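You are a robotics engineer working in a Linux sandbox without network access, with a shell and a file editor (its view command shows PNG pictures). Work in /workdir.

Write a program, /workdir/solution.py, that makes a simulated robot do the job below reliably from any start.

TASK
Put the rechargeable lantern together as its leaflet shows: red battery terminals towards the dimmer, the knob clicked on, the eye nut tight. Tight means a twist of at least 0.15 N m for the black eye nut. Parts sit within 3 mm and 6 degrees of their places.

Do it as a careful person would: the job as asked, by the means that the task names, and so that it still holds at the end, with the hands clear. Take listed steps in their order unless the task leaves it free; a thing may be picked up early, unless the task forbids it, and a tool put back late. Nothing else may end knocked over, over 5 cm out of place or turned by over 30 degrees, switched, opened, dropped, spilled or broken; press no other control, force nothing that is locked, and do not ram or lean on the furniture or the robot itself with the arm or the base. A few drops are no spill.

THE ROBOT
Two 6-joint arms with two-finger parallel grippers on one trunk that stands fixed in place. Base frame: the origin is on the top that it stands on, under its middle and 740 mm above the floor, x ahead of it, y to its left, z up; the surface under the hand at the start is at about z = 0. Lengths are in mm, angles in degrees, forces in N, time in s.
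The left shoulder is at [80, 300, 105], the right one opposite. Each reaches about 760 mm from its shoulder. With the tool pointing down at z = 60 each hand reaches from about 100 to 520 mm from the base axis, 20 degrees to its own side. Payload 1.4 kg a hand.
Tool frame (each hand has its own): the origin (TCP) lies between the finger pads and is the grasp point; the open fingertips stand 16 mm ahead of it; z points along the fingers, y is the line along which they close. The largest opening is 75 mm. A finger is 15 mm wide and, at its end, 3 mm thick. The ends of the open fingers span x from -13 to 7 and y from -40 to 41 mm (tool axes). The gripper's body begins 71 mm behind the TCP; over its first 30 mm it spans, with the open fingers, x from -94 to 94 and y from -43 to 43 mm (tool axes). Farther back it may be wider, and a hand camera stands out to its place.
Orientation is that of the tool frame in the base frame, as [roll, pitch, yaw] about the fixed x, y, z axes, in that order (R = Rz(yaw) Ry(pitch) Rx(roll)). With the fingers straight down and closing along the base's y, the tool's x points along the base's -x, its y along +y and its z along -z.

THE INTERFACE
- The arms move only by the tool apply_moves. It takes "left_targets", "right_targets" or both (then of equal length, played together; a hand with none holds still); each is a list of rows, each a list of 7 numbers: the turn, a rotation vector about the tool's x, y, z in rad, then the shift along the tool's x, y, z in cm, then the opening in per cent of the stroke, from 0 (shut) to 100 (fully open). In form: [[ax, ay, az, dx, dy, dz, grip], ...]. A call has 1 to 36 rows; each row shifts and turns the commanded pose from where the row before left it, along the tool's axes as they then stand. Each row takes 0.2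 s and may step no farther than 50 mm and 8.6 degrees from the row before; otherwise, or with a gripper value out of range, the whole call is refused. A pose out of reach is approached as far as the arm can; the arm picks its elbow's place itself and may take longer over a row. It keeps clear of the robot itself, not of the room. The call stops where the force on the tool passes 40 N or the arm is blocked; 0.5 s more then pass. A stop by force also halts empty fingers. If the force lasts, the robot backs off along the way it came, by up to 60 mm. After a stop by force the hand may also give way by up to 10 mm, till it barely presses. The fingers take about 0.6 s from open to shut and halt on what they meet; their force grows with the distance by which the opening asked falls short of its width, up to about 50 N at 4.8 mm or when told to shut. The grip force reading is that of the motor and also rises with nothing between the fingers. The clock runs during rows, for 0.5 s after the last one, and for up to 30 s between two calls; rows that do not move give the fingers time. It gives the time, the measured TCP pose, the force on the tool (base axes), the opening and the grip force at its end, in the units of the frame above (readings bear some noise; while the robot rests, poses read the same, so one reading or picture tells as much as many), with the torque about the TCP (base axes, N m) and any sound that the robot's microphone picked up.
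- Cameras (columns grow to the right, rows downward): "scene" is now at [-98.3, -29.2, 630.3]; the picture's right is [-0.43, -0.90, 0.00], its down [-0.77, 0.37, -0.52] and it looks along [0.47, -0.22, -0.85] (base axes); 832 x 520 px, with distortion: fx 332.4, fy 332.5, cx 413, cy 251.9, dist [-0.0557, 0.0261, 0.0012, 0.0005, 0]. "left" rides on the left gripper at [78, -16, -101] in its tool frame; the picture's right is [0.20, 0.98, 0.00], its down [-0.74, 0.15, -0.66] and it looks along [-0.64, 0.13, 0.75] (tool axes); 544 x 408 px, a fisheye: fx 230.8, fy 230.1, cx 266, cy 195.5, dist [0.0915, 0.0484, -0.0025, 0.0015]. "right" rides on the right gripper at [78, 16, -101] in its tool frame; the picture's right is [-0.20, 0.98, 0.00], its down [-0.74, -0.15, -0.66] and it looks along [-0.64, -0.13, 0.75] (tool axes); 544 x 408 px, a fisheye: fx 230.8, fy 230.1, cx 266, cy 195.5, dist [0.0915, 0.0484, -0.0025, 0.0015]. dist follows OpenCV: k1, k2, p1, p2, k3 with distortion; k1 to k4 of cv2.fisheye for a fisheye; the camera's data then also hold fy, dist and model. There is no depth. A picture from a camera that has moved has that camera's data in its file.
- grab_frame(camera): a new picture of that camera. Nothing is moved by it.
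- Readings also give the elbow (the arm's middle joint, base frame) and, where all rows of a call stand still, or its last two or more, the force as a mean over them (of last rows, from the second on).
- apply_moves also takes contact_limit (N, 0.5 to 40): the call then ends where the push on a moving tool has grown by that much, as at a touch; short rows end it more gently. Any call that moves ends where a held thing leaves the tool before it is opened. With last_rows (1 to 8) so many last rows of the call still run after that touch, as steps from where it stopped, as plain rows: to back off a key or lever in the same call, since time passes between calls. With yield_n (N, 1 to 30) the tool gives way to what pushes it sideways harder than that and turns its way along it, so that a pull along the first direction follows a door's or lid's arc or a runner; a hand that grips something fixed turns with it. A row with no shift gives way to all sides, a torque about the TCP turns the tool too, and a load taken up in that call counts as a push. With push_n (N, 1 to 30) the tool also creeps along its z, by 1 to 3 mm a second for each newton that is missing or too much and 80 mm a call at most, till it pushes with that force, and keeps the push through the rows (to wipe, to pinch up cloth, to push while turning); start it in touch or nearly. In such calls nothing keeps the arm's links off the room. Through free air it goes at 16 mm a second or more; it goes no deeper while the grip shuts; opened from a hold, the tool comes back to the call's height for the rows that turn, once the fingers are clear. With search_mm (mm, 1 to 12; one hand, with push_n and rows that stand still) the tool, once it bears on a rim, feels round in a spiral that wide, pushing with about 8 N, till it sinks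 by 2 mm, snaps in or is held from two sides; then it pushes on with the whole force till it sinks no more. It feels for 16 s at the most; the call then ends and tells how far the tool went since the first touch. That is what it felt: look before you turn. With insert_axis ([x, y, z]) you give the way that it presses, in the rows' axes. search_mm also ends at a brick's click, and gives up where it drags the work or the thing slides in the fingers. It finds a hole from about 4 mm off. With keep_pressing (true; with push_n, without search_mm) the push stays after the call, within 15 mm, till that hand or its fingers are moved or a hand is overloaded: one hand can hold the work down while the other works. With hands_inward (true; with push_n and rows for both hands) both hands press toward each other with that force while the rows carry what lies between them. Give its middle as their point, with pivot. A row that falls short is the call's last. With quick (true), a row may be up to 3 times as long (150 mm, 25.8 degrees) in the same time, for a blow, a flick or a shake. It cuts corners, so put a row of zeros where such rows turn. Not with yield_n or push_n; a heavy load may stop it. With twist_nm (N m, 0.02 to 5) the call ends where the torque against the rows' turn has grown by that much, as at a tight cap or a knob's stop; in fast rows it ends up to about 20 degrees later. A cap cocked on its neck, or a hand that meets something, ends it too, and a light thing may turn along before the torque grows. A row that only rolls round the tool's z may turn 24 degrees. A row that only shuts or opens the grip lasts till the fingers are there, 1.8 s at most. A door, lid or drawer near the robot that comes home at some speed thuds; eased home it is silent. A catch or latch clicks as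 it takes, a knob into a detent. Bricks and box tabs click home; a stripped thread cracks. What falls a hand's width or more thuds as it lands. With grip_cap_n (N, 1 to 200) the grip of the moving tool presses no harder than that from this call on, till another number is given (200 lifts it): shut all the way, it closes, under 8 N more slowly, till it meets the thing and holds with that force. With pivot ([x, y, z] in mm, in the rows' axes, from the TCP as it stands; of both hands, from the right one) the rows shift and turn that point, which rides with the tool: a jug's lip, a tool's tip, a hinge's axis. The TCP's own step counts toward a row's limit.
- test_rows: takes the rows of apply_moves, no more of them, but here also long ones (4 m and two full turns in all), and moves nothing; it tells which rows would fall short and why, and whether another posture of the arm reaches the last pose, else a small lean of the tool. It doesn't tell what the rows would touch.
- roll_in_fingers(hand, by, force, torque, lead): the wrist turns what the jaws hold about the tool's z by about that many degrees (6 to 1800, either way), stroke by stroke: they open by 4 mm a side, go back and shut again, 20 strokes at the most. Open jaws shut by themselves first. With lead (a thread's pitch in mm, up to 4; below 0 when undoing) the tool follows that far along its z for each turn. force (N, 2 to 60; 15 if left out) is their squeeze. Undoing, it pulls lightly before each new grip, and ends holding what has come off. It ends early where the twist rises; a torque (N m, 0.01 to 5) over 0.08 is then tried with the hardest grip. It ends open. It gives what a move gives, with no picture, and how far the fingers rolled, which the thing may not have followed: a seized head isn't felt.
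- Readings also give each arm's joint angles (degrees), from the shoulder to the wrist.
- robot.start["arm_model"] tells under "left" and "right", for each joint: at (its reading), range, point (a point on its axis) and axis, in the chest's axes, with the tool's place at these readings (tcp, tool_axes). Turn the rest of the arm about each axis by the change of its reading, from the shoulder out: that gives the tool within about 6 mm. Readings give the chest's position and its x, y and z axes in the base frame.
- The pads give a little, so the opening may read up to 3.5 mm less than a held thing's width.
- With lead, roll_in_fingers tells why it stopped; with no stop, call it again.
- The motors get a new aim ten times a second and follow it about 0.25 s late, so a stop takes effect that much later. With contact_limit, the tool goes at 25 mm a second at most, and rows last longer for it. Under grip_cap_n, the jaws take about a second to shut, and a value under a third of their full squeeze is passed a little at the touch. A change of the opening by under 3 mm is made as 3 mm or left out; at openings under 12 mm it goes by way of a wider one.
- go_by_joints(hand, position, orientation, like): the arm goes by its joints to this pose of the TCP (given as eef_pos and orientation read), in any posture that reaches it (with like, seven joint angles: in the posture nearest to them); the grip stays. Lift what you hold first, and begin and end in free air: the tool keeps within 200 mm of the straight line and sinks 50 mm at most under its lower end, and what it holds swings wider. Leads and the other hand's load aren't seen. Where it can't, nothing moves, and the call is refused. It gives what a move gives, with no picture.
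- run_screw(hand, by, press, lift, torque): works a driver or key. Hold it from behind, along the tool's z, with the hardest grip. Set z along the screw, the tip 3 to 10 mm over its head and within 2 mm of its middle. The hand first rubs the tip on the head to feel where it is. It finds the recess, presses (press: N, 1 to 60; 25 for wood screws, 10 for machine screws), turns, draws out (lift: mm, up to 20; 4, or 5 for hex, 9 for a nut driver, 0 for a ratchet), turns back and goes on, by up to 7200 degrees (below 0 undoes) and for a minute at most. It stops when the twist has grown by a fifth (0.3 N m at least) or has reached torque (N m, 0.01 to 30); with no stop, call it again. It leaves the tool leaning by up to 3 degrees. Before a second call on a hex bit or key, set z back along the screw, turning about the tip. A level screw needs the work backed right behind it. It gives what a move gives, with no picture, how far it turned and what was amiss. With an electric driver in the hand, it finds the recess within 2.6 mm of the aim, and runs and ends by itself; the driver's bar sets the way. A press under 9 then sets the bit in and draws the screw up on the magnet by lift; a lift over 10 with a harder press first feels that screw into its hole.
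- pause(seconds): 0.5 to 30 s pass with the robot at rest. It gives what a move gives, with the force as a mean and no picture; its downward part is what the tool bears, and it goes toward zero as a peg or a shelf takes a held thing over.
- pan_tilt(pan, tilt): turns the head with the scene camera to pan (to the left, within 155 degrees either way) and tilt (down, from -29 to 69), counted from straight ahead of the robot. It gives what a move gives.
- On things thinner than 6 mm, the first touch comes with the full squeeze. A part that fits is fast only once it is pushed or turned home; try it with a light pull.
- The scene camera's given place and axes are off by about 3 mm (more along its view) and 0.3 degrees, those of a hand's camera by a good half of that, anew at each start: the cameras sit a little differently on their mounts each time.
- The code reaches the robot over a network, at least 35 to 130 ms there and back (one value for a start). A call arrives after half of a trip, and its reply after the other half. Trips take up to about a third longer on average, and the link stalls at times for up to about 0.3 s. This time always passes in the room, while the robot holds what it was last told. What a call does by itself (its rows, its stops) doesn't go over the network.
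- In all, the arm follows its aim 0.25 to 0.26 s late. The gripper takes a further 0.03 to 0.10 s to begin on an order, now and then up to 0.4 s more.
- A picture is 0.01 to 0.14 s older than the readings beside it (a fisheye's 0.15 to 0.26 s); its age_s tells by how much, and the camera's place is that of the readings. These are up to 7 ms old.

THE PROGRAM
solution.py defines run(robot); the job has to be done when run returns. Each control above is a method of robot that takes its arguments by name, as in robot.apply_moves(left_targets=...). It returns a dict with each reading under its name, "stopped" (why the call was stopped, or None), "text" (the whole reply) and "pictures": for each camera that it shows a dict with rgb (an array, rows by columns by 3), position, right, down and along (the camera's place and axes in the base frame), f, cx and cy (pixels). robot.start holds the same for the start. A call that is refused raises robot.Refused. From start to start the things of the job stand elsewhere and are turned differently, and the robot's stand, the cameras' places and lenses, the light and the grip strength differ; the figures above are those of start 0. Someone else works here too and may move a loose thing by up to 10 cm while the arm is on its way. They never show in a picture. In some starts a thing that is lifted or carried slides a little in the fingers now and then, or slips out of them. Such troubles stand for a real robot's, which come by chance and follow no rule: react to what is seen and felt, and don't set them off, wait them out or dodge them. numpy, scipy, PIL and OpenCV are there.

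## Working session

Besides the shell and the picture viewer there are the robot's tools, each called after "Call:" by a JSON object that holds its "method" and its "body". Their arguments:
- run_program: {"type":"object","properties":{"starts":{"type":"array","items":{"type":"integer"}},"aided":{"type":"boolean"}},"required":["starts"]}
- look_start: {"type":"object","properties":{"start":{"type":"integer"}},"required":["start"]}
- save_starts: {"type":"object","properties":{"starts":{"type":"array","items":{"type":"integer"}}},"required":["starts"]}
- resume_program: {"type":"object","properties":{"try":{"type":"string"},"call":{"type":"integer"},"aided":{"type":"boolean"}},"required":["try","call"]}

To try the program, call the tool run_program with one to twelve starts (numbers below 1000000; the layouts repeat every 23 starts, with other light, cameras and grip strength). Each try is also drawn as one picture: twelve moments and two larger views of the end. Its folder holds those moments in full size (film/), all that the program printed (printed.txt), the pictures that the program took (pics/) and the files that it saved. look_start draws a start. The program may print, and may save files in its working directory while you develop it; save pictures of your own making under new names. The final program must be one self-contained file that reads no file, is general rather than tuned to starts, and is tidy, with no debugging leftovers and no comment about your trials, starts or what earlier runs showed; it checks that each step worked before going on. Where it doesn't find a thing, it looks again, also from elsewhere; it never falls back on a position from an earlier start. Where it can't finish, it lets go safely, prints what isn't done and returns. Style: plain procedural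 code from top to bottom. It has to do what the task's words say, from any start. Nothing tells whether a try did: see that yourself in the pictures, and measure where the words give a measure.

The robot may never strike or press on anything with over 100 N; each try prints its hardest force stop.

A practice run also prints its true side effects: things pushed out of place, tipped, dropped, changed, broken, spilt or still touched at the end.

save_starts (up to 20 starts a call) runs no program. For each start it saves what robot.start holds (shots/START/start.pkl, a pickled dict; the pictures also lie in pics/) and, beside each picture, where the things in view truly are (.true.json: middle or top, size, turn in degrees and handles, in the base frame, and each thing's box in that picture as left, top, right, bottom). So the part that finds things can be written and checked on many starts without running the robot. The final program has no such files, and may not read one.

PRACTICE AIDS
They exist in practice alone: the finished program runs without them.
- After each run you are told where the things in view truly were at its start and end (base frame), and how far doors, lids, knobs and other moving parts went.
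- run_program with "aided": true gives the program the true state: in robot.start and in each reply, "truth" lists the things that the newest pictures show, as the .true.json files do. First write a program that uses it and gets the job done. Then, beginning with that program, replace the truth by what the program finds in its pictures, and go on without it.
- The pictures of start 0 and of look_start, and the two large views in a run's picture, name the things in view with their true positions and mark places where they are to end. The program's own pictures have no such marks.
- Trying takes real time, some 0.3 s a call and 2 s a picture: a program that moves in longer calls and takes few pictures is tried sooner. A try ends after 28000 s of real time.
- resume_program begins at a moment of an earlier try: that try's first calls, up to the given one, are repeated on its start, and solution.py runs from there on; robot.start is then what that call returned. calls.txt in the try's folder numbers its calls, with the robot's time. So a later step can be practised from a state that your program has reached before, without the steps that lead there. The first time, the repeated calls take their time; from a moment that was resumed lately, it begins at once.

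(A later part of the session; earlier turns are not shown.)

```bash
cd /workdir/dev; cat src/55* src/60*
```

```text
# ---------------------------------------------------------------- the head camera's survey

CELL = 5.
CELLS = grid(np.arange(-1100, 1100, CELL), np.arange(-1100, 1100, CELL), [0])
USUAL_LIKENESS = {"base": .8, "battery": .62, "dimmer": .62, "deck": .9, "knob": .8,
                  "reflector": .85, "column": .65, "globe": .8, "hood": .95, "nut": .75}

mistakes = []  # (kind, pose) where a closer look did not find what the head camera saw


def cover(view, corners, grow=0):
    """Marks the part of a picture that these points span as hidden."""
    local = moved(inv(view["pose"]), corners)
    if (local[:, Z] > 20).sum() > 2:
        hull = cv2.convexHull(np.int32(pixels(view, local[local[:, Z] > 20]).clip(-3000, 3000)))
        cv2.fillConvexPoly(view["clear"], hull, 0)
        cv2.polylines(view["clear"], [hull], True, 0, 1 + grow)


def scene_view(picture):
    """A head camera's picture with its colour classes, and where the robot does not hide the table."""
    view = {**picture, **colour_classes("scene", picture["rgb"]), "camera": "scene", "pose": camera_pose(picture)}
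    view["clear"] = np.ones(view["rgb"].shape[:2], np.float32)
    ball = grid(*[[-1, -.4, .4, 1]] * 3)
    ball /= norm(ball, axis=1, keepdims=True)
    for hand in HANDS:
        centres, radii = body_balls(hand, true_joints(hand), arms[hand]["gap"])
        radii = radii + np.where(np.arange(len(radii)) < ARM_BALLS, 2, 10)
        for index, (centre, radius) in enumerate(zip(centres, radii)):
            before = centres[index - 1] if 0 < index < ARM_BALLS else centre if index else shoulder(hand) - [0, 0, 70]
            cover(view, np.r_[centre + radius * ball, before + radius * ball])
        cover(view, grid([20, 100], SIDE[hand] * np.array([-404, -196]), [0, 22]))
    cover(view, np.r_[62 * ball, 52 * ball + [0, 0, 90]])
    cover(view, np.r_[26 * ball + [0, 0, 105], 26 * ball + [-130, 0, 500]])
    return view


def table_map(views):
    """For each cell of the table's plane, the most that it looked like table, or -1 if it did not show."""
    best = np.full(len(CELLS), -1.)
    for view in views:
        local = moved(inv(view["pose"]), CELLS)
        uv = pixels(view, local)
        shown = (sample(view["clear"], uv) > .9) & (local[:, Z] > 100)
        best = np.maximum(best, np.where(shown, sample(view["table"], uv), -1))
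    return best.reshape(-1, int(len(CELLS) ** .5))


def blobs(mask, least):
    count, labels, stats, _ = cv2.connectedComponentsWithStats(np.uint8(mask))
    return [np.argwhere(labels == index) for index in range(1, count) if stats[index, cv2.CC_STAT_AREA] >= least]


def find_leaflets(seen, table):
    """The notches that the leaflets' front edges cut into the bare table."""
    front, board, ends = strips = np.zeros((3, 101, 9), np.float32)
    front[9:-9, :3], board[9:-9, 4:7], ends[:8, 4:6], ends[-8:, 4:6] = 1, -1, 1, 1
    evidence = np.float32(np.where(seen < 0, 0, 2 * seen - 1))
    scores, places, turns = [], [], []
    for degrees in np.arange(-24, 24.1, 1):
        points = moved(table @ turn(Z, degrees), CELLS)
        aligned = sample(evidence, ((points - CELLS[0]) / CELL)[:, 1::-1]).reshape(seen.shape)
        fits = np.array([cv2.filter2D(aligned, -1, strip / abs(strip).sum()).ravel() for strip in strips])
        keep = np.flatnonzero((fits[0] > .3) & (fits[1] > .5) & (fits[2] > .1))
        keep = keep[table_margin(points[keep]) > 110]
        scores, places, turns = scores + list([2, 2, 1] @ fits[:, keep]), places + list(points[keep]), turns + [degrees] * len(keep)
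    leaflets = []
    for index in np.argsort(scores)[::-1]:
        if all(norm(places[index] - pose[:3, 3]) > 480 for pose in leaflets):
            leaflets.append(shift(*places[index]) @ turn(Z, heading(table) + turns[index]) @ shift(y=91))
    return leaflets


def find_room(views):
    """The table, the leaflets that stand along one of its long sides, and the wall behind them."""
    seen = room["seen"] = np.maximum(room.get("seen", -1), table_map(views))
    patches = blobs(cv2.morphologyEx(np.uint8(seen > .9), cv2.MORPH_OPEN, np.ones((3, 3))), 500)
    if not patches:
        raise Trouble("the table does not show")
    centre, size, angle = cv2.minAreaRect(np.float32(np.concatenate(patches) * CELL + CELLS[0, :2]))
    table = shift(*centre) @ turn(Z, angle + 90 * (size[1] > size[0]))
    if table[X, Y] < 0:
        table = table @ turn(Z, 180)
    half = np.array([max(size), min(size)]) / 2
    room.update(table=table, half=half)
    leaflets = find_leaflets(seen, table)
    fixed = [(*(table @ shift(y=half[Y] + 500))[:2, 3], heading(table), 3000, 500, 0, FULL, 2000, 0)]
    for pose in leaflets:
        fixed.append((*(pose @ shift(y=-31))[:2, 3], heading(pose), 218, 70, 0, FULL, 142, 2))
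        fixed.append((*(pose @ shift(y=70))[:2, 3], heading(pose), 215, 32, 0, FULL, 270, 0))
    room.update(fixed=fixed, clutter=room.get("clutter", []))
    for view in views:
        for pose in leaflets:
            cover(view, moved(pose, SHAPES["leaflet"][0].reshape(-1, 3)), 3)


def seeds(view, name):
    """Places on the table where the picture has a patch of a part's colour."""
    height = min(HEIGHT[name], 50) / 2
    size = max(1.2, min(RADIUS[name], 25) * view["f"] / 1700)
    strength = cv2.GaussianBlur(view[MAIN_COLOUR[name]] * view["clear"], (0, 0), size)
    if RADIUS[name] < 30:
        strength = strength - cv2.GaussianBlur(view[MAIN_COLOUR[name]], (0, 0), 4 * size)
    peaks = np.argwhere((strength > .2) & (strength >= cv2.dilate(strength, np.ones((int(4 * size) | 1,) * 2))))
    directions = rays(view, peaks[:, ::-1].astype(float)) @ view["pose"][:3, :3].T
    places = view["pose"][:3, 3] + directions * (height - view["pose"][Z, 3]) / np.minimum(directions[:, Z:], -.01)
    reach = np.min([norm(places - shoulder(hand), axis=1) for hand in HANDS], 0)
    kept = []
    for index in np.argsort(-strength[tuple(peaks.T)]):
        place = places[index] * [1, 1, 0]
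        if reach[index] < 800 and table_margin(place[None])[0] > 0 and distance(place, room["fixed"] + ROBOT_SOLIDS) > 0:
            if all(norm(place - other) > max(20, .7 * RADIUS[name]) for other in kept):
                kept.append(place)
    return kept[:12]


def roughness(view, pose):
    """How uneven the red of a large disc is: the base has ribs, the deck is smooth."""
    ring = moved(pose @ turn(Z, np.arange(0, 360, 6)), np.array([(r, 0, 20) for r in range(18, 48, 4)]))
    uv = pixels(view, moved(inv(view["pose"]), ring))
    red, clear = sample(view["image"], uv)[..., 0], sample(view["clear"], uv) > .5
    both = clear & np.roll(clear, 2, 0)
    return np.median(abs(red - np.roll(red, 2, 0))[both] / (red[both] + 5)) if both.sum() > 20 else .07


def candidates(view, names):
    """Rows of (likeness, kind, pose) for all that may be one of these parts, standing upright."""
    found = []
    for kind, name in {KIND[name]: name for name in names}.items():
        for place in seeds(view, name):
            turns = {"battery": np.arange(0, 360, 30), "dimmer": np.arange(0, 180, 30)}.get(kind, (0,))
            reach, step = 10 + .6 * max(RADIUS[name], HEIGHT[name] / 4), 2 + RADIUS[name] / 12
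            score, pose = match(view, SHAPES[kind], MAIN_COLOUR[name], shift(*place), reach, step, turns)
            if kind in ("base", "deck"):
                ribbed = ramp(roughness(view, pose), .03, .06)
                score *= .5 + .5 * (ribbed if kind == "base" else 1 - ribbed)
            if score > .2:
                found.append((score, kind, pose))
    return found


def choose_parts(found, names):
    """Gives each of these parts the likeliest candidate that no other part has; returns those left without."""
    sure = [pose[:2, 3] for score, kind, pose in found if score > .6 and kind in ("base", "battery", "deck", "knob")]
    centre = np.median(sure + [located(name)[:2, 3] for name in parts_on(None) if name not in names] or [[300, 0]], 0)
    rated = [(score / USUAL_LIKENESS[kind] * ramp(norm(pose[:2, 3] - centre), 900, 480), kind, pose) for score, kind, pose in found]
    missing = list(names)
    for name in names:
        things.pop(name, None)
    for score, kind, pose in sorted(rated, key=lambda find: -find[0]):
        name = next((name for name in missing if KIND[name] == kind), None)
        if name and score > .62:
            taken = [(located(part), .8 * (RADIUS[part] + RADIUS[name])) for part in parts_on(None)]
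            taken += [(place, 25) for wrong, place in mistakes if wrong == kind]
            if all(norm((pose - place)[:2, 3]) > space for place, space in taken):
                assume_on_table(name, pose, 5, 10 if kind in ("battery", "dimmer") else 1)
                missing.remove(name)
    return missing


def find_clutter(views):
    """Whatever else stands on the table, taken to be about as high as it is long."""
    views = [{**view, "clear": view["clear"].copy()} for view in views]
    for view in views:
        for name in parts_on(None):
            cover(view, moved(located(name), whole_shape(name)[0].reshape(-1, 3)), 10)
    seen = table_map(views)
    room["clutter"] = []
    for cells in blobs((seen >= 0) & (seen < .3) & (table_margin(CELLS) > 15).reshape(seen.shape), 8):
        centre, size, angle = cv2.minAreaRect(np.float32(cells * CELL + CELLS[0, :2]))
        if min(size) > 8:
            room["clutter"].append((*centre, angle, size[0] / 2, size[1] / 2, 4, FULL, np.clip(max(size), 30, 280), 0))
# ---------------------------------------------------------------- planning

YAWS = np.arange(0, 360, 10)
TILTS = np.arange(-60, 41, 5)
PAD = np.array([2., 0, 10])
# The ways to hold each kind: height of the fingertips, shift along y, width, the tool's yaws (None for any), a rating.
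GRIPS = {
    "base": [(118, 0, 5.8, None, 0)],
    "battery": [(17, 0, 22, (90, 270), 0), (17, 10, 22, (90, 270), -4), (17, -10, 22, (90, 270), -4), (21, 0, 50, (0, 180), -2)],
    "dimmer": [(17, 0, 16, (0, 180), 0), (17, 0, 30, (90, 270), 0), (26.5, 0, 13.5, None, -16)],
    "deck": [(25, 0, 27, None, 0)],
    "knob": [(3.5, 0, 16.8, None, 0)],
    "reflector": [(.6, 0, 44, None, 0)],
    "column": [(42, 0, 23.4, None, 0)],
    "globe": [(64, 0, 50, None, 0)],
    "hood": [(17.5, 0, 28, None, 0)],
    "nut": [(2.5, 0, 28, None, 0)]}
# The turns of a part that leave it the same.
SYMMETRY = {kind: YAWS for kind in GRIPS} | {"base": [0], "battery": [0], "dimmer": [0, 180], "deck": [0]}
# How far above its seat a part begins its way down, and where the fingers may let go.
LEAD_IN = {name: ROD_TOP + 5 - seat[Z, 3] for name, seat in SEAT.items()}
LEAD_IN.update({"first battery": 45, "second battery": 45, "dimmer": 45, "knob": 28})
LET_GO = {name: 0 for name in PARTS} | {"reflector": 4}
NUT_STROKE = 120
EASY = 20  # the rating of a seat that leaves room to spare

dice = np.random.default_rng(1)


def grips_of(kind):
    """The tool's poses in a part's frame, by way, tilt and yaw; the width of each way; and a rating."""
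    tool = pointing_down(YAWS, TILTS[:, None])
    drop = -(moved(tool, np.array([(-3, 0, 16), (7.5, 0, 16)]) - PAD)[..., Z]).min(-1)
    poses = np.array([shift(0, along, tips + drop) @ tool @ shift(*-PAD) for tips, along, *_ in GRIPS[kind]])
    allowed = np.array([np.where(np.isin(YAWS, YAWS if yaws is None else yaws), rating, -np.inf) for *_, yaws, rating in GRIPS[kind]])
    return poses, [way[2] for way in GRIPS[kind]], allowed[:, None] - .12 * abs(TILTS + 5)[:, None] - ramp(abs(TILTS), 30, 60)[:, None] * 8


def wide_gap(width):
    return min(75, width + 13)


def rate_path(hand, tools, lifts, gap, solids, own=()):
    """How well the arm can lower the tool straight down to each of these poses; -inf where it cannot."""
    joints = arm_joints(hand, shift(z=np.array(lifts, float)) @ tools[..., None, :, :])
    spare = joint_room(joints - offsets(hand)).min(-1)
    rating = np.full(spare.shape, -np.inf)
    able = (spare > 2) & (abs(np.diff(joints, axis=-2)).max((-1, -2)) < 50) & (joints[..., 2].min(-1) > 28)
    if able.any():
        near, low = (value.min(-1) for value in clearance(hand, joints[able], gap, solids))
        inner = clearance(hand, joints[able], gap, own)[0].min(-1) if own else 9
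        value = 1.5 * np.minimum(near, 14) + np.minimum(spare[able], 9) + 2 * np.minimum(inner, 4)
        rating[able] = np.where((near > 3) & (low > -1.5) & (inner > -.8), value, -np.inf)
    return rating


def rate_on_table(hand, name, pose, tools, width):
    """The rating of picking a part up from a pose, or of setting it down there."""
    solids = obstacles(name, *parts_on(name))
    return rate_path(hand, pose @ tools, (0, 14, 32, 55), wide_gap(width), solids, part_solids(name, pose))


def rate_seating(hand, name, base, tools, width, before):
    """The rating of lowering a part into its seat on a base that has the parts before it."""
    own = [solid for part in before for solid in part_solids(part, base @ SEAT[part])]
    lifts = np.linspace(LET_GO[name], LEAD_IN[name], 2 + int(LEAD_IN[name] / 28))
    solids = obstacles(name, *before, *parts_on("base")) + part_solids("base", base)[-1:]
    rating = rate_path(hand, base @ SEAT[name] @ tools, lifts, width + 5, solids, own)
    if name == "nut":
        for degrees in (NUT_STROKE / 2, -NUT_STROKE / 2):
            rating = np.minimum(rating, rate_path(hand, base @ SEAT[name] @ turn(Z, degrees) @ tools, lifts, width + 9, solids, own))
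    return rating


def parts_before(name):
    return list(PARTS)[:list(PARTS).index(name)]


def table_ratings(hand, name, pose):
    poses, widths, _ = grips_of(KIND[name])
    return np.array([rate_on_table(hand, name, pose, tools, width) for tools, width in zip(poses, widths)])


def seat_ratings(hand, name, base):
    """The rating of each grip for seating a part, in the best of the turns that leave it the same."""
    poses, widths, rating = grips_of(KIND[name])
    seating = np.full(rating.shape, -np.inf)
    for way, width in enumerate(widths):
        allowed = np.isfinite(rating[way])
        seating[way][allowed] = rate_seating(hand, name, base, poses[way][allowed], width, parts_before(name))
    return rating + np.max([np.roll(seating, degrees // 10, -1) for degrees in SYMMETRY[KIND[name]]], 0)


def free_spots(name, centre, margin):
    """Places on the table with room for a part, the roomiest and nearest to centre first."""
    places = grid(np.arange(0, 620, 20.), np.arange(-760, 760, 20.), [5])
    space = distance(places, obstacles(name, *parts_on(name))) - RADIUS[name]
    rating = np.minimum(space, 2.5 * margin) - .25 * centre(places)
    rating[(space < margin) | (table_margin(places) < RADIUS[name] + 40)] = -np.inf
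    spots = []
    for index in np.argsort(-rating)[:np.isfinite(rating).sum()]:
        if len(spots) < 10 and all(norm(places[index, :2] - spot[:2, 3]) > 50 for spot in spots):
            spots.append(shift(*places[index, :2]))
    return spots


def best_grip(ratings):
    index = np.unravel_index(ratings.argmax(), ratings.shape)
    return ratings[index], index


def ways_to(name, picks, spot):
    """For each turn of a part at a spot, the best (rating, hand, grip) that brings it there from its pick."""
    ways = [(-np.inf, None, None)] * len(YAWS)
    for hand, pick in picks.items():
        if np.isfinite(pick).any():
            put = table_ratings(hand, name, spot)
            for step in range(len(YAWS)):
                rating, grip = best_grip(pick + np.roll(put, -step, -1))
                ways[step] = max(ways[step], (rating, hand, grip), key=lambda way: way[0])
    return ways


def pick_ratings(name):
    return {hand: table_ratings(hand, name, located(name)) + grips_of(KIND[name])[2] for hand in HANDS}


def reach_error(hand, places, ideal):
    return abs(norm(places[..., :2] - shoulder(hand)[:2], axis=-1) - ideal)


def plan_part(name, relay_cost):
    """The next move of a part as (hand, grip, goal): into its seat if goal is None, else to a handier spot."""
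    picks, plans = pick_ratings(name), []
    seats = {hand: seat_ratings(hand, name, located("base")) for hand in HANDS}
    for hand in HANDS:
        rating, grip = best_grip(picks[hand] - grips_of(KIND[name])[2].clip(-99) + seats[hand])
        plans.append((rating - 6 * (not arms[hand]["calibrated"]), hand, grip, None))
    last = max(HANDS, key=lambda hand: seats[hand].max())
    if max(plan[0] for plan in plans) < seats[last].max() + 38 - relay_cost:
        here = located(name)[:3, 3]
        for spot in free_spots(name, lambda places: reach_error(last, places, 320) + .25 * norm(places - here, axis=1), 22):
            onward = table_ratings(last, name, spot)
            for step, (rating, hand, grip) in enumerate(ways_to(name, picks, spot)):
                second = (np.roll(onward, -step, -1) + seats[last]).max()
                plans.append((second + min(0, rating - 62) - relay_cost, hand, grip, spot @ turn(Z, YAWS[step])))
            if max(plan[0] for plan in plans) > seats[last].max() + 30 - relay_cost:
                break
    rating, *plan = max(plans, key=lambda plan: plan[0])
    if not np.isfinite(rating):
        raise Trouble(f"no way to bring the {name} to its seat")
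    return plan


def plan_rest(hand, name):
    """A free place and turn in which a hand can set down what it holds."""
    here, tools = located(name)[:3, 3], turn(Z, YAWS) @ inv(held_pose(hand, name))
    for spot in free_spots(name, lambda places: reach_error(hand, places, 320) + .25 * norm(places - here, axis=1), 22):
        ratings = rate_path(hand, spot @ tools, (0, 14, 32, 55), arms[hand]["gap"] + 7, obstacles())
        if np.isfinite(ratings.max()):
            return spot @ turn(Z, YAWS[ratings.argmax()])
    raise Trouble(f"there is no room to set the {name} down")


def workability(base):
    """How well the hardest part can be seated on a base at this pose."""
    hand, worst = min(HANDS, key=lambda hand: reach_error(hand, base[:3, 3], 320)), np.inf
    for name in ("deck", "nut", "reflector", "column", "knob", "dimmer", "first battery", "second battery"):
        worst = min(worst, seat_ratings(hand, name, base).max())
        if worst == -np.inf:
            break
    return worst


def plan_base():
    """The move (hand, grip, goal) that brings the base to where all seats are in easy reach, or None if it is there."""
    here = located("base")
    best, plan = workability(here) + 10, None
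    if best > 10 + EASY:
        return None
    picks = pick_ratings("base")

    def remoteness(places):
        return np.min([reach_error(hand, places, 320) + 90 * (not arms[hand]["calibrated"]) for hand in HANDS], 0) \
            + .2 * norm(places - here[:3, 3], axis=1)

    for spot in free_spots("base", remoteness, 15):
        ways = ways_to("base", picks, spot)
        steps = [step for step in np.argsort(abs((YAWS - heading(here) + 180) % 360 - 180)) if ways[step][0] > 40]
        for step in steps[:9:4]:
            rating = workability(spot @ turn(Z, YAWS[step]))
            if rating > best:
                best, plan = rating, (*ways[step][1:], spot @ turn(Z, YAWS[step]))
        if best > EASY + 5:
            break
    return plan


def joint_path(knots, step):
    lengths = np.r_[0, np.cumsum(abs(np.diff(knots, axis=0) * [1, 1, .8, .5, .5, .4]).max(1) + 1e-6)]
    along = np.linspace(0, lengths[-1], 2 + int(lengths[-1] / step))
    return np.array([np.interp(along, lengths, column) for column in np.transpose(knots)]).T


def held_pose(hand, name):
    return inv(true_tool(hand)) @ located(name)


def route(hand, goal):
    """The knots of a way in joint space that keeps hand and load high, clear of things and about level."""
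    start, gap, held = true_joints(hand), arms[hand]["gap"], parts_on(hand)
    load = load_balls(held[0], held_pose(hand, held[0])) if held else np.zeros((0, 4))
    upright = inv(true_tool(hand))[:3, Z]
    solids = obstacles() + arm_solids(other_hand(hand))
    least = np.minimum(np.minimum(*clearance(hand, np.array([start, goal]), gap, solids, load)) - 1, 8)

    def costs(choices, step):
        paths = [joint_path(np.array([start, *vias, goal]), step) for vias in choices]
        joints = np.concatenate(paths)
        near, low = clearance(hand, joints, gap, solids, load)
        need = np.minimum(8, np.minimum(*[end + .7 * abs(joints - at).max(1) for end, at in zip(least, (start, goal))]))
        lean = np.degrees(np.arccos((tool_pose(hand, joints)[:, Z, :3] @ upright).clip(-1, 1))) * bool(held)
        cost = 1 + 6 * ramp(near, 45, 0) ** 2 + 1.5 * ramp(low, 110, 20) + (lean / (10 if "base" in held else 25)) ** 2
        cost += 300 * (joint_room(joints - offsets(hand)) < -2)
        cost += 300 * (np.minimum(near, low) < need) * (1 + (need - np.minimum(near, low)) / 20)
        pieces = np.split(cost, np.cumsum([len(path) for path in paths])[:-1])
        return np.array([(piece.mean() * norm(np.diff(path, axis=0), axis=1).sum(), piece.max()) for piece, path in zip(pieces, paths)])

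    straight = np.array([.7 * start + .3 * goal, .3 * start + .7 * goal])
    if costs([straight], .7)[0, 1] < (300 if abs(goal - start).max() < 12 else 2.5):
        return np.array([start, goal])
    lifted = [np.array([start, goal]) + [0, -a, -b, c, 0, 0] for a, b, c in grid([0, 12, 30], [0, 15], [0, 20])]
    for step, spread, rounds in ((3, 12, 4), (1.5, 30, 8), (1.5, 60, 12)):
        choices = np.array([straight] + lifted)
        for attempt in range(rounds):
            choices = choices.clip(JOINT_LOW + 2 + offsets(hand), JOINT_HIGH - 2 + offsets(hand)).clip([-180, -90, 28, -90, 0, -180])
            best = choices[costs(choices, step)[:, 0].argmin()]
            choices = best + dice.normal(size=(16, 2, 6)) * np.linspace(0, spread * (1 - attempt / rounds), 16)[:, None, None]
        if costs([best], .7)[0, 1] < 300:
            return np.array([start, *best, goal])
    raise Trouble(f"no free way for the {hand} hand")


def viewpoints(hand, target, avoid=()):
    """Postures from which the hand's camera looks down on a place, the best first."""
    yaw, tilt, away = grid(np.arange(0, 360, 15), [-55, -40, -25, -12, 0, 12, 25], [80, 120, 170]).T
    joints = arm_joints(hand, shift(*target) @ pointing_down(yaw, tilt) @ shift(-12, 0, -away))
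    able = (joint_room(joints - offsets(hand)) > 4) & (joints[:, 2] > 30)
    if not able.any():
        return []
    joints, tilt, away = joints[able], tilt[able], away[able]
    near = np.minimum(*clearance(hand, joints, arms[hand]["gap"], obstacles() + arm_solids(other_hand(hand))))
    rating = np.minimum(near, 50) - .5 * abs(tilt) - .1 * away - .12 * abs(joints - true_joints(hand)).max(1)
    for earlier in avoid:
        rating -= 40 * ramp(norm(joints - earlier, axis=1), 110, 0)
    order = np.argsort(-rating)
    return list(joints[order[near[order] > (16 if arms[hand]["calibrated"] else 32)]])
```

```bash
cd /workdir/dev; cat src/70* src/80*
```

```text
# ---------------------------------------------------------------- moving the arms

STIFFNESS = np.array([80., 80, 80, 10, 10, 10])  # N m per radian
FRICTION = np.array([.28, .6, .48, .35, .4, .32])  # degrees by which a joint trails its command

link = {"heard": ""}  # the robot, its last reply, and the sounds since they were last asked for


def read_pose(reply, hand):
    pose = shift(*reply[hand + "_eef_pos"])
    pose[:3, :3] = Rotation.from_euler("xyz", reply[hand + "_orientation"], degrees=True).as_matrix()
    return pose


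def connect(robot):
    link.update(robot=robot, reply=robot.start)
    for hand in HANDS:
        tool, gap = read_pose(robot.start, hand), robot.start[hand + "_finger_gap"]
        arms[hand] = {"joints": arm_joints(hand, tool), "gap": gap, "command": tool, "opening": min(100, gap / .75),
                      "lead": np.array([-FRICTION, FRICTION]), "errors": np.zeros(18), "calibrated": False,
                      "mount": inv(tool) @ camera_pose(robot.start["pictures"][hand])}
        doubt(hand, ARM_SPREAD)


def call(control, **arguments):
    try:
        reply = link["reply"] = getattr(link["robot"], control)(**arguments)
    except link["robot"].Refused as refusal:
        raise Trouble(f"the robot refused a move: {refusal}")
    for hand in HANDS:
        note_joints(hand, read_pose(reply, hand))
        arms[hand]["gap"] = reply[hand + "_finger_gap"]
    link["heard"] += str(reply.get("heard") or "")
    return reply


def picture(camera):
    return link["robot"].grab_frame(camera=camera)["pictures"][camera]


def commanded(hand):
    return arm_joints(hand, arms[hand]["command"])


def play(hand, joints, **options):
    """Commands these joint angles row by row; returns whether the robot went through them all."""
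    arm, poses = arms[hand], [arms[hand]["command"]]
    for before, after in zip([commanded(hand), *joints], joints):
        after = np.clip(after, JOINT_LOW + .2, JOINT_HIGH - .2)
        step = untwist(inv(poses[-1]) @ tool_pose(hand, after))
        pieces = 1 + int(max(norm(step[:3]) / 42, norm(step[3:]) / 7.5))
        poses += list(tool_pose(hand, np.linspace(before, after, pieces + 1)[1:]))
    for first in range(0, len(poses) - 1, 36):
        chunk = np.array(poses[first:first + 37])
        steps = untwist(inv(chunk[:-1]) @ chunk[1:])
        rows = np.c_[np.radians(steps[:, 3:]), steps[:, :3] / 10, np.full(len(steps), arm["opening"])]
        reply = call("apply_moves", **{hand + "_targets": rows.tolist()}, **options)
        arm["command"] = read_pose(reply, hand) if reply["stopped"] else chunk[-1]
        if reply["stopped"]:
            return False
    return True


def set_gap(hand, gap, **options):
    arms[hand]["opening"] = float(np.clip(gap / .75, 0, 100))
    play(hand, [commanded(hand)] * (7 if options else 2), **options)


def follow(hand, path, free=True):
    """Takes the arm through true joint angles, leading each joint by its friction, which free moves measure."""
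    arm, commands = arms[hand], []
    start = at = arm["joints"]
    lead, way = commanded(hand) - at, np.zeros(6)
    for goal in np.array(path) - offsets(hand):
        moving = abs(goal - at) > .025
        way, at = np.where(moving, np.sign(goal - at), way), np.where(moving, goal, at)
        lead = np.where(way == 0, lead, np.where(way > 0, arm["lead"][1], arm["lead"][0]))
        commands.append(at + lead)
    if not play(hand, commands + commands[-1:]):
        raise Trouble(f"the {hand} hand was stopped: {link['reply']['stopped']}")
    if free:
        missed = ((at - arm["joints"]) * abs(way)).clip(-1, 1)
        shared = np.where(abs(at - start) > 3, 1, .35)
        arm["lead"] += missed * [np.where(way < 0, .9, shared), np.where(way > 0, .9, shared)]
        width = np.clip(arm["lead"][1] - arm["lead"][0], FRICTION, 4 * FRICTION)
        arm["lead"] = arm["lead"].mean(0).clip(-2.5, 2.5) + np.array([-width, width]) / 2


def eased(count):
    share = np.arange(1, count + 1) / count
    return share * share * (3 - 2 * share)


def travel(hand, goal):
    path = joint_path(route(hand, goal), .25)
    follow(hand, path[np.int32(np.round(eased(4 + len(path) // 13) * (len(path) - 1)))])


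def line_to(hand, start, goal, step=6):
    """The joint angles along a straight line of the tool."""
    way = untwist(inv(start) @ goal)
    shares = eased(1 + int(1.5 * max(norm(way[:3]), 3 * norm(way[3:])) / step))
    joints = arm_joints(hand, start @ twist(shares[:, None] * way))
    if joint_room(joints - offsets(hand)).min() < -1.5:
        raise Trouble(f"the {hand} hand cannot reach that far")
    return joints


def glide(hand, goal, step=9, free=True):
    follow(hand, line_to(hand, true_tool(hand), goal, step), free)


def settle(hand, goal, within, point=(0, 0, 10)):
    """Brings a point of the tool to within so much of where it has to be."""
    for _ in range(4):
        error = untwist(inv(goal @ shift(*point)) @ true_tool(hand) @ shift(*point))
        if norm(error[:3]) < within and norm(error[3:]) < .25 + within / 2:
            return
        glide(hand, goal)


def strain(hand, joints, newtons):
    """How far the commands must run ahead of these postures for the pads to press straight down."""
    heights = (tool_pose(hand, joints[..., None, :] + np.r_[np.zeros((1, 6)), 1e-3 * np.eye(6)]) @ shift(*PAD))[..., Z, 3]
    return -newtons * np.degrees(np.degrees(heights[..., 1:] - heights[..., :1])) / STIFFNESS


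def press_along(hand, path, newtons, **options):
    """Takes the arm through true joint angles while it presses down; returns whether it went all the way."""
    way, lead = (np.gradient(path, axis=0) / .1).clip(-1, 1), arms[hand]["lead"]
    commands = path - offsets(hand) + lead.mean(0) + way * (lead[1] - lead[0]) / 2 + strain(hand, path, newtons)
    return play(hand, commands, **options)


def relax(hand):
    play(hand, np.linspace(commanded(hand), arms[hand]["joints"] + arms[hand]["lead"].mean(0), 4)[1:])
# ---------------------------------------------------------------- looking

def sweep(pans):
    views = []
    for pan in pans:
        call("pan_tilt", pan=pan, tilt=56)
        views.append(scene_view(picture("scene")))
    find_room(views)
    return views


def park(hand, swing=-100, lean=-15):
    """Folds an arm up high, swung about that far inward from straight ahead."""
    postures = grid(np.arange(-130, 31, 10.), [-50, -35, -15, 5, 25], [60, 80, 100], [80], [90], [0])
    postures = postures[joint_room(postures) > 4]
    near, low = clearance(hand, postures, 75, obstacles() + arm_solids(other_hand(hand)))
    out = norm(tool_pose(hand, postures)[:, :2, 3] - shoulder(hand)[:2], axis=1)
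    rating = 2 * np.minimum(near, 50) + np.minimum(low, 210) - .2 * out - abs(postures[:, :2] - [swing, lean]).sum(1)
    for posture in postures[np.argsort(-rating)[:4]]:
        if abs(posture - true_joints(hand)).max() < 6:
            return
        try:
            return travel(hand, posture)
        except Trouble:
            continue


def survey(names, found=()):
    """Finds parts with the head camera, with the arms held now this way and now that; returns those that never show."""
    views, found = [], list(found)
    for attempt, (swing, lean) in enumerate([(-120, 5), (-10, 25), (-70, -50), (20, -35)]):
        for hand in HANDS:
            park(hand, swing, lean)
        views = views[-3:] + sweep((-50, 0, 50) if attempt < 2 else (-85, -30, 25, 80))
        found += [find for view in views[3 * (attempt > 0):] for find in candidates(view, names)]
        missing = choose_parts(found, names)
        if not missing:
            break
    find_clutter(views)
    return missing


def look(hand, name):
    """Takes a picture and fits the named part and others near by; returns whether that one showed."""
    view, body = hand_view(hand, picture(hand)), things[name]["on"] or name
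    shown = sight(view, body) or sight(view, body, far=True)
    if name != body:
        shown = refine(view, name, 5)
    for part in sorted(parts_on(None), key=lambda part: -RADIUS[part]):
        if part != body and in_view(view, part):
            sight(view, part)
    for part in parts_on("base"):
        if part != name and in_view(view, part) and not carried_with("base"):
            refine(view, part)
    return shown


def examine(hand, name):
    """Looks at a part from above: from several sides if the arm is new or the part's turn is not plain."""
    visited, sightings = [], 0
    needed = 1 if arms[hand]["calibrated"] else 5
    while len(visited) < needed + 3:
        for posture in viewpoints(hand, middle(name), visited)[:3]:
            try:
                travel(hand, posture)
                break
            except Trouble:
                continue
        visited.append(true_joints(hand))
        sightings += look(hand, name)
        if sightings >= needed and (things[name]["turn known"] or len(SYMMETRY[KIND[name]]) > 2):
            arms[hand]["calibrated"] = True
            return True
    return False
```

```bash
cd /workdir/dev; cat src/85* src/90*; cat ov.py; cat lg; cat ed.py
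```

```text
# ---------------------------------------------------------------- picking and placing

GRIP_FORCE = 35
# Heights above its seat at which a part may meet a rim, and whether it then feels by turning, not by shifting.
RIMS = {"battery": [(10, False)], "dimmer": [(10, False)], "deck": [(113, False), (13, True)], "knob": [(9, False)],
        "reflector": [(11, False)], "column": [(99.5, False)], "globe": [(10, False)],
        "hood": [(32, False), (5, False)], "nut": [(6, False)]}
THREAD_PITCH, THREAD_USED = 1., 5.5
TIGHT = .22  # N m beyond the twist of the running nut


def pick(hand, name, grip):
    """Picks a part up; returns False, with nothing done, if it is no longer where the grip was planned for."""
    poses, widths, _ = grips_of(KIND[name])
    tool, width, planned = poses[grip], widths[grip[0]], located(name)
    set_gap(hand, wide_gap(width))
    travel(hand, arm_joints(hand, shift(z=55) @ planned @ tool))
    for lift in (25, 0):
        shown = look(hand, name)
        moved_by = untwist(inv(planned) @ located(name))
        if not shown or norm(moved_by[:3]) > 12 or abs(moved_by[5]) > 12:
            return False
        settle(hand, shift(z=lift) @ located(name) @ tool, 1.5 if lift else .7)
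    refine(hand_view(hand, picture(hand)), name, 6)
    set_gap(hand, 0, grip_cap_n=GRIP_FORCE)
    if abs(arms[hand]["gap"] + 1 - width) > 4:
        raise Trouble(f"the fingers did not close on the {name}")
    # The fingers centre what they close on and square it with their faces.
    astray = untwist(shift(*-PAD) @ held_pose(hand, name) @ tool @ shift(*PAD))
    held = shift(*PAD) @ twist(astray * [1, 0, 1, 0, 1, GRIPS[KIND[name]][grip[0]][3] is None]) @ shift(*-PAD) @ inv(tool)
    assume(name, hand, inv(located(hand)) @ true_tool(hand) @ held, [.9, .9, .7, .6, .6, .8])
    glide(hand, shift(z=55) @ true_tool(hand))
    return check_hold(hand, name)


def check_hold(hand, name):
    """Measures how a part lies in the fingers, where it may have slid or turned."""
    view = hand_view(hand, picture(hand))
    doubt(name, [.2, .2, .3, .3, .3, .3])
    before, pose = covariance.copy(), located(name)
    steady = fit(view, name, inv(view["pose"]) @ pose, 4)
    pad = true_tool(hand) @ shift(*PAD)
    slide = untwist(inv(pose) @ pad @ twist(1e-3 * np.diag([3, .1, 4, .5, 6, .5])) @ inv(pad) @ pose) / 1e-3
    covariance[np.ix_(SLOTS[name], SLOTS[name])] += slide.T @ slide + np.diag([0, 0, 0, 0, 0, 100])
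    guesses = [pad @ shift(x, 0, z) @ turn(Y, lean) @ inv(pad) @ pose
               for x, z, lean in grid([0, -4, 4], [0, 5, -3], [0, -8, 8]) if not x * lean]
    if KIND[name] in ("dimmer", "deck"):
        guesses += [pose @ turn(Z, degrees) for degrees in (-18, -9, 9, 18)]
    results = [result for guess in guesses if (result := fit(view, name, inv(view["pose"]) @ guess, 6))]
    slid = max(results, key=merit, default=None)
    if merit(slid) > max(.45, merit(steady) + .15):
        accept(view, slid)
        return True
    covariance[:] = before
    if merit(steady) > .4:
        accept(view, steady)
    return merit(steady) > .4


def shown_share(hand, tool, points):
    """How many of these points the hand's camera would see past the fingers and their load."""
    camera = tool @ inv(true_tool(hand)) @ located(hand) @ arms[hand]["mount"]
    shapes = [posed(inv(camera) @ tool, hand_shape(arms[hand]["gap"]))]
    shapes += [posed(inv(camera) @ tool @ held_pose(hand, name), PLAIN[KIND[name]]) for name in parts_on(hand)]
    local = moved(inv(camera), points)
    directions = local / norm(local, axis=1, keepdims=True)
    return np.mean((cast(join(*shapes)[0], directions)[0] < 0) & (directions[:, Z] > .6) & (abs(directions[:, Y]) < .7))


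def seat_tool(hand, name, degrees):
    base = located("base")
    seat = base @ SEAT[name]
    if name == "knob":
        seat = located("deck") @ inv(SEAT["deck"]) @ SEAT[name]
    if name == "deck":
        seat = seat @ turn(Z, np.degrees(things["dimmer"]["pose"][X, 3] / 38))
    return seat @ turn(Z, degrees) @ inv(held_pose(hand, name))


def approach_seat(hand, name):
    """Carries a part to above its seat, looking at the base on the way; returns the turn that suits the arm best."""
    for _ in range(4):
        base, turns = located("base"), np.array(SYMMETRY[KIND[name]])
        tools = turn(Z, turns) @ inv(held_pose(hand, name))
        ratings = rate_seating(hand, name, base, tools, arms[hand]["gap"], parts_before(name))
        if not np.isfinite(ratings.max()):
            raise Trouble(f"the {name} cannot be seated as it is held")
        degrees = turns[ratings.argmax()] + NUT_STROKE / 2 * (name == "nut")
        above = shift(z=LEAD_IN[name]) @ seat_tool(hand, name, degrees)
        marks = moved(base, np.r_[moved(turn(Z, np.arange(0, 360, 20)), np.array([[58, 0, 22.]]))[:, 0], grid([0], [0], range(70, 160, 15))])
        steps = shift(*grid([0, -50, 50, -100, 100], [0, -50, 50, -100, 100], [0]).T)
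        joints = arm_joints(hand, steps @ above)
        load = load_balls(name, held_pose(hand, name))
        near = clearance(hand, joints, arms[hand]["gap"], obstacles(), load)[0]
        rating = np.array([min(shown_share(hand, step @ above, marks), .6) - norm(step[:3, 3]) / 1000 for step in steps])
        rating[1:] -= 9 * ((joint_room(joints - offsets(hand)) < 2) | (near < min(8, near[0])))[1:]
        travel(hand, joints[rating.argmax()])
        check_hold(hand, name)
        if look(hand, "base") and norm(untwist(inv(base) @ located("base"))) < 10:
            if rating.argmax():
                travel(hand, arm_joints(hand, shift(z=LEAD_IN[name]) @ seat_tool(hand, name, degrees)))
            return degrees
    raise Trouble("the base does not show")


def height_over(hand, tool):
    return true_tool(hand)[Z, 3] - tool[Z, 3]


def sink(hand, tool, height, step=8, slack=2.4):
    """Lowers the hand to a height over a pose in short steps; returns whether nothing held it up."""
    aim = height_over(hand, tool)
    while aim > height:
        aim = max(height, aim - step)
        glide(hand, shift(z=aim) @ tool, 4, free=False)
        if height_over(hand, tool) > aim + slack:
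            return False
    return True


def feel_in(hand, name, tool, rim, turning):
    """Taps round a rim until the part goes past it; returns the pose that it went in on."""
    centre, touches = held_pose(hand, name), []
    for tap in range(40):
        angle, radius = 2.4 * tap, .45 * tap ** .5
        step = turn(Z, (-1) ** tap * ((tap + 1) // 2) * .6) if turning else shift(radius * np.cos(angle), radius * np.sin(angle))
        trial = tool @ centre @ step @ inv(centre)
        if touches:
            glide(hand, shift(z=np.median(touches) + 2) @ trial, free=False)
            glide(hand, shift(z=np.median(touches) - 3) @ trial, 4, free=False)
        if (not touches or height_over(hand, tool) < np.median(touches) - 1) and sink(hand, trial, max(rim - 6, -3), 2.5):
            return trial
        touches.append(height_over(hand, tool))
    raise Trouble(f"the {name} does not go into its seat")


def seat(hand, name):
    """Lowers a held part into its seat; returns the turn that it has there."""
    degrees = approach_seat(hand, name)
    rims = RIMS[KIND[name]]
    foot = held_pose(hand, name)[:3, 3]
    settle(hand, shift(z=rims[0][0] + 4) @ seat_tool(hand, name, degrees), 1.5, foot)
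    view = hand_view(hand, picture(hand))
    for part in [name, "base"]:
        refine(view, part)
    tool = seat_tool(hand, name, degrees)
    settle(hand, shift(z=rims[0][0] + 3) @ tool, .8, foot)
    if name == "nut":
        start_nut(hand, tool)
        return degrees
    link["heard"] = ""
    for rim, turning in rims:
        for _ in range(12):
            if sink(hand, tool, rim + 3, slack=5):
                break
        tool = feel_in(hand, name, tool, rim, turning)
    sink(hand, tool, LET_GO[name] - 2.5 * (not LET_GO[name]))
    return degrees


def press_till_click(hand, most):
    here = true_joints(hand)
    for newtons in range(5, most + 1, 4):
        if "snap" not in link["heard"]:
            press_along(hand, np.array([here, here]), newtons)
    relax(hand)
    return "snap" in link["heard"]


def press_knob(hand):
    """Presses on the knob's top with the shut fingertips."""
    poses, _, rating = grips_of("knob")
    knob = shift(z=HEIGHT["knob"] - GRIPS["knob"][0][0]) @ located("knob")
    rating = rating[0] - abs(TILTS)[:, None] + rate_path(hand, knob @ poses[0], (0, 15, 30), 0, obstacles("knob"))
    if not np.isfinite(rating.max()):
        raise Trouble("the fingertips cannot reach the knob")
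    tool = poses[0][best_grip(rating)[1]]
    tips = moved(tool, np.array([(PAD[X], 0, 16)]))[0]
    tool = knob @ shift(-tips[X], -tips[Y]) @ tool
    set_gap(hand, 0, grip_cap_n=GRIP_FORCE)
    travel(hand, arm_joints(hand, shift(z=30) @ tool))
    settle(hand, shift(z=8) @ tool, 1)
    sink(hand, tool, -1, 3)
    clicked = press_till_click(hand, 37)
    glide(hand, shift(z=30) @ true_tool(hand))
    return clicked


def start_nut(hand, tool):
    """Sets the nut on the rod and rubs it round, so that the rod's tip finds its hole."""
    sink(hand, tool, 3, 2.5)
    angle = np.linspace(0, 4 * np.pi, 25)
    radius = 2.5 * np.sin(angle / 4)
    press_along(hand, arm_joints(hand, shift(radius * np.cos(angle), radius * np.sin(angle)) @ true_tool(hand)), 4)


def turn_nut(hand, grip, running):
    """One stroke clockwise, pressing so that the lantern stays; returns the twists read on the way."""
    start, twists = true_tool(hand), []
    centre = shift(*(start @ inv(grip))[:3, 3])
    for first in range(0, NUT_STROKE, 15):
        press_along(hand, arm_joints(hand, centre @ turn(Z, -np.linspace(first, first + 15, 4)) @ inv(centre) @ start), 9)
        twists.append(link["reply"][hand + "_torque"][Z])
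        rise = np.array(twists) - running[:len(twists)]
        if rise[-1] > TIGHT or rise[-2:].sum() > TIGHT * 1.2:
            break
    return twists


def tighten(hand):
    """Screws the nut down until a fresh grip meets the full twist at once."""
    grip, first = inv(held_pose(hand, "nut")), turn(Z, heading(located("nut")))
    strokes, height, force = [], THREAD_USED, GRIP_FORCE
    for _ in range(36):
        running = np.median(strokes[:10], 0) if len(strokes) > 2 else np.full(NUT_STROKE // 15, 9)
        twists = turn_nut(hand, grip, running)
        if len(twists) == len(running):
            strokes.append(twists)
        elif twists[-1] - running[len(twists) - 1] < TIGHT:
            force = 200
        height = max(0, height - THREAD_PITCH * len(twists) * 15 / 360)
        relax(hand)
        set_gap(hand, 38)
        assume("nut", "base", shift(z=height) @ SEAT["nut"], [.2, .2, .3, .2, .2, .1])
        if len(twists) == 1:
            return
        doubt("base", [1, 1, 0, 0, 0, 2])
        degrees = heading(inv(first) @ true_tool(hand) @ inv(grip))
        follow(hand, arm_joints(hand, shift(*located("nut")[:3, 3] + [0, 0, 3]) @ first @ turn(Z, degrees * (1 - eased(16))) @ grip))
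        refine(hand_view(hand, picture(hand)), "base")
        settle(hand, shift(*located("nut")[:3, 3] + [0, 0, 3]) @ first @ grip, .8)
        set_gap(hand, 0, grip_cap_n=force)
        if abs(arms[hand]["gap"] + 1 - 2 * RADIUS["nut"]) > 4:
            things.pop("nut")
            raise Trouble("the nut is not on the rod")
    raise Trouble("the nut does not come tight")


def release(hand, name, parent, pose, lift):
    relax(hand)
    set_gap(hand, arms[hand]["gap"] + 6.5)
    if parent:
        assume(name, parent, pose, [.6, .6, 1, .5, .5, 2])
        doubt(parent, [1, 1, 0, 0, 0, 1])
    else:
        assume_on_table(name, pose, 2, 2)
    glide(hand, shift(z=lift) @ true_tool(hand))


def put_down(hand, name, goal):
    tool = goal @ inv(held_pose(hand, name))
    travel(hand, arm_joints(hand, shift(z=55) @ tool))
    check_hold(hand, name)
    tool = goal @ inv(held_pose(hand, name))
    settle(hand, shift(z=6) @ tool, 1.5)
    sink(hand, tool, -2)
    release(hand, name, None, goal, 55)


def back_off(hand):
    """Lifts the hand straight up until it and its load are clear of all things, or as far as it reaches."""
    load = [load_balls(name, held_pose(hand, name)) for name in parts_on(hand)]
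    joints = arm_joints(hand, shift(z=np.arange(0, 165, 5.)) @ true_tool(hand))
    joints = joints[:np.append(joint_room(joints - offsets(hand)) > -1, False).argmin()]
    if len(joints) > 1:
        clear = np.minimum(*clearance(hand, joints, arms[hand]["gap"], obstacles(), *load)) > 12
        follow(hand, joints[:1 + np.append(clear[:-1], True).argmax()])
# ---------------------------------------------------------------- the job

relays = []  # the parts that were set down on the way to their seats


def nearest_hand(name):
    return min(HANDS, key=lambda hand: norm(located(name)[:2, 3] - shoulder(hand)[:2]) - 150 * arms[hand]["calibrated"])


def loose_parts():
    return [name for name in list(PARTS)[1:] if name not in parts_on("base")]


def locate(name):
    """Makes sure of a part's pose with a hand's camera, searching the table anew if it is not where it was."""
    for _ in range(3):
        if name in things:
            hand = nearest_hand(name)
            park(other_hand(hand))
            if examine(hand, name):
                return
            mistakes.append((KIND[name], located(name)))
        survey(loose_parts() + ["base"] * (not parts_on("base")))
    raise Trouble(f"the {name} does not show")


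def take(name, plan):
    """Picks a part up as planned; returns False if the plan has to be made anew."""
    hand, grip, _ = plan
    park(other_hand(hand))
    if not arms[hand]["calibrated"]:
        examine(hand, name)
        return False
    return pick(hand, name, grip)


def place_base():
    locate("base")
    plan = plan_base()
    if plan and take("base", plan):
        put_down(plan[0], "base", plan[2])
    return plan is None


def place_part(name):
    """Makes the next move with a part; returns whether it now sits in its seat."""
    locate(name)
    hand, _, goal = plan = plan_part(name, 10 + 14 * relays.count(name))
    if not take(name, plan):
        return False
    if goal is not None:
        put_down(hand, name, goal)
        relays.append(name)
        return False
    degrees = seat(hand, name)
    if name == "nut":
        tighten(hand)
        glide(hand, shift(z=35) @ true_tool(hand))
    else:
        clicked = name != "knob" or press_till_click(hand, 21)
        release(hand, name, "base", SEAT[name] @ turn(Z, degrees), LEAD_IN[name])
        if not (clicked or press_knob(hand)):
            print("The knob was pressed home, but no click was heard.")
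    if not examine(hand, name):
        print(f"The {name} went down into its seat, but does not show there.")
    return True


def recover():
    """After a mishap: lifts the hands clear, and sets down what they still hold."""
    for hand in HANDS:
        relax(hand)
        for name in parts_on(hand):
            if arms[hand]["gap"] < 2:
                things.pop(name)
        if not parts_on(hand):
            set_gap(hand, max(arms[hand]["gap"] + 8, 20))
        back_off(hand)
        for name in parts_on(hand):
            put_down(hand, name, plan_rest(hand, name))


def persist(step, *arguments):
    """Repeats a step until it says that it is done, recovering from its mishaps."""
    for _ in range(10):
        try:
            if step(*arguments):
                return
        except Trouble as trouble:
            print(f"Trying again: {trouble}.")
            recover()
    raise Trouble("too many mishaps")


def run(robot):
    connect(robot)
    try:
        found = [find for view in sweep((-50, 0, 50)) for find in candidates(view, PARTS)]
        choose_parts(found, list(PARTS))
        survey(list(PARTS), found)
        persist(place_base)
        for name in list(PARTS)[1:]:
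            persist(place_part, name)
        print("The lantern is together.")
    except Trouble as trouble:
        print(f"Stopped, as {trouble}. Not done: {', '.join(loose_parts())}.")
    for hand in HANDS:
        park(hand)
from util import *
import sys,copy,os
STATE=('arms','things','room','table_shades','mistakes','covariance')
def restore(s):
    s=copy.deepcopy(s)
    for k in s:
        g=getattr(L,k)
        if isinstance(g,dict): g.clear(); g.update(s[k])
        else: g[:]=s[k]
_c={}
def rdir(run):
    if '_' in str(run) and '/' not in str(run): a,b=run.split('_'); return f'/workdir/runs/{int(a):03d}_start{b}'
    return run if '/' in str(run) else sorted(glob.glob(f'/workdir/runs/{int(run):03d}_*'))[0]
def load(run):
    d=rdir(run)
    if d not in _c: _c[d]=pickle.load(open(d+'/dev.pkl','rb'))
    return _c[d]
def grabs(run): return [c for c in load(run)['calls'] if c[1]=='grab_frame']
def pic(run,n):
    g=grabs(run); k=[c[0] for c in g].index(n); c=g[k]; cam=c[2]['camera']
    fs=sorted((f for f in glob.glob(rdir(run)+'/pics/*.png') if not os.path.basename(f).startswith('000')),key=lambda f:int(os.path.basename(f).split('_')[0]))
    f=fs[k+len(fs)-len(g)]; assert cam in f,(f,cam,len(fs),len(g))
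    return cam,{**c[3]['pic'],'rgb':cv2.imread(f)[...,::-1].copy()},c[3]['state']
def view_at(run,n):
    cam,p,s=pic(run,n); restore(s)
    return scene_view(p) if cam=='scene' else hand_view(cam,p)
def edges(im,view,name,k,col=(255,255,0),local=None):
    local=inv(view['pose'])@located(name) if local is None else local
    try: pts=outline(view,shape_of(name),local,neighbours(view,name))[0]
    except Exception as e: return
    for u,v in (pixels(view,moved(local,pts))+.5)*k: cv2.circle(im,(int(u),int(v)),0 if k<3 else 1,col,-1)
def overlay(view,names=None,k=2,centre=None,size=None,gain=1):
    im=cv2.resize(np.uint8((view['rgb']*float(gain)).clip(0,255)),None,fx=k,fy=k,interpolation=cv2.INTER_CUBIC)
    for n in (things if names is None else names):
        c=moved(inv(view['pose']),middle(n)[None])[0]
        if c[2]>0: edges(im,view,n,k,(0,255,255) if things[n]['on'] in HANDS else (255,255,0))
    if centre is not None:
        u,v=pixels(view,moved(inv(view['pose']),middle(centre)[None]))[0]*k
        im=cv2.getRectSubPix(im,(size*k,size*k),(float(int(u)),float(int(v))))
    return im
def save(ims,cols,f='/workdir/tmp/o.png',labels=None):
    h=max(i.shape[0] for i in ims); w=max(i.shape[1] for i in ims); rows=-(-len(ims)//cols)
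    M=np.zeros((h*rows,w*cols,3),np.uint8)
    for j,i in enumerate(ims):
        y,x=j//cols*h,j%cols*w; M[y:y+i.shape[0],x:x+i.shape[1]]=i
        if labels: cv2.putText(M,str(labels[j]),(x+3,y+14),0,.5,(255,255,255),1)
    cv2.imwrite(f,M[...,::-1])
def diag(view,name,k=4,size=120,gain=1.2,refit=5,local=None,centre=None):
    local=inv(view['pose'])@located(name) if local is None else local; r=None
    if refit:
        r=fit(view,name,local,refit); local=r['local'] if r else local
    im=cv2.resize(np.uint8((view['rgb']*float(gain)).clip(0,255)),None,fx=k,fy=k,interpolation=cv2.INTER_CUBIC)
    pts,out,sides,rim=outline(view,shape_of(name),local,neighbours(view,name))
    if len(pts):
        uv=pixels(view,moved(local,pts)); off,sure=find_edges(view,uv,out,sides,2)
        for p,o,f,s,sd in zip(uv,out,off,sure,sides.T):
            plain=COLOUR[sd[0]]!=COLOUR[sd[1]]
            col=(0,0,255) if s<(.25 if plain else .08) else (255,0,255) if abs(f)>1 else (0,255,0) if plain else (0,255,255)
            a=(p+.5)*k; b=(p+o*f*(s>.05)+.5)*k
            cv2.line(im,tuple(np.int32(a).tolist()),tuple(np.int32(b).tolist()),col,1); cv2.circle(im,tuple(np.int32(a).tolist()),1,col,-1)
    c=np.array([[0,0,HEIGHT[name]/2]]) if centre is None else np.array([centre])
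    u,v=pixels(view,moved(local,c))[0]*k
    im=cv2.getRectSubPix(im,(size*k,size*k),(float(int(u)),float(int(v))))
    cv2.putText(im,f"{name} q{r['quality']:.2f} s{r['surprise']:.0f}" if r else name,(60,14),0,.5,(255,255,0),1)
    return im
if __name__=='__main__':
    # ov.py run centre|- size k n...
    run,centre,size,k=sys.argv[1],sys.argv[2].replace('_',' '),int(sys.argv[3]),int(sys.argv[4]); ns=[int(x) for x in sys.argv[5:]]
    gain=float(os.environ.get('GAIN',1))
    ims=[overlay(view_at(run,n),[] if os.environ.get('RAW') else None,k,None if centre=='-' else centre,size,gain) for n in ns]
    save(ims,max(1,min(len(ims),1500//ims[0].shape[1])),labels=ns)
#!/bin/bash
# lg run_start [from to] : log without the routine lines
d=$(ls -d /workdir/runs/$(printf %03d $((10#${1%%_*})))_* | head -1); [[ $1 == *_* ]] && d=/workdir/runs/$(printf %03d $((10#${1%%_*})))_start${1#*_}
awk -v a=${2:-0} -v b=${3:-99999} '{n=substr($0,2,4)+0} n>=a && n<=b' $d/log.txt | grep -v -E "${SKIP:-glide|sink|park\(|-> True $|look\(|travel\(.*miss|sight\(.*-> True|set_gap.*force 0|^  File|^ |locate\(|back_off|examine\(|place_part\(|approach_seat\(|seat\(}" | sed 's/-> None//; s/  */ /g; s/ t=[0-9]*$//' | cut -c1-${W:-170}
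def sub(f,a,b):
    if '/' not in f:
        import glob; g=glob.glob(f'/workdir/dev/src/{f}*'); f=g[0] if g else '/workdir/dev/'+f
    s=open(f).read(); assert s.count(a)==1,(f,a[:60],s.count(a)); open(f,'w').write(s.replace(a,b))
def put(f,name,text):
    """replace a top-level function"""
    import glob,re; f=glob.glob(f'/workdir/dev/src/{f}*')[0]; s=open(f).read()
    m=re.search(r'^def '+name+r'\(.*?(?=^\S|\Z)',s[0:],re.S|re.M)
    i=s.index('def '+name+'('); 
    m=re.compile(r'\n\n\n(?=\S)').search(s,i); j=m.start() if m else len(s.rstrip('\n'))
    if text.strip(): s=s[:i]+text.strip('\n')+s[j:]
    else: s=(s[:i].rstrip('\n')+s[j:])
    open(f,'w').write(s)
```

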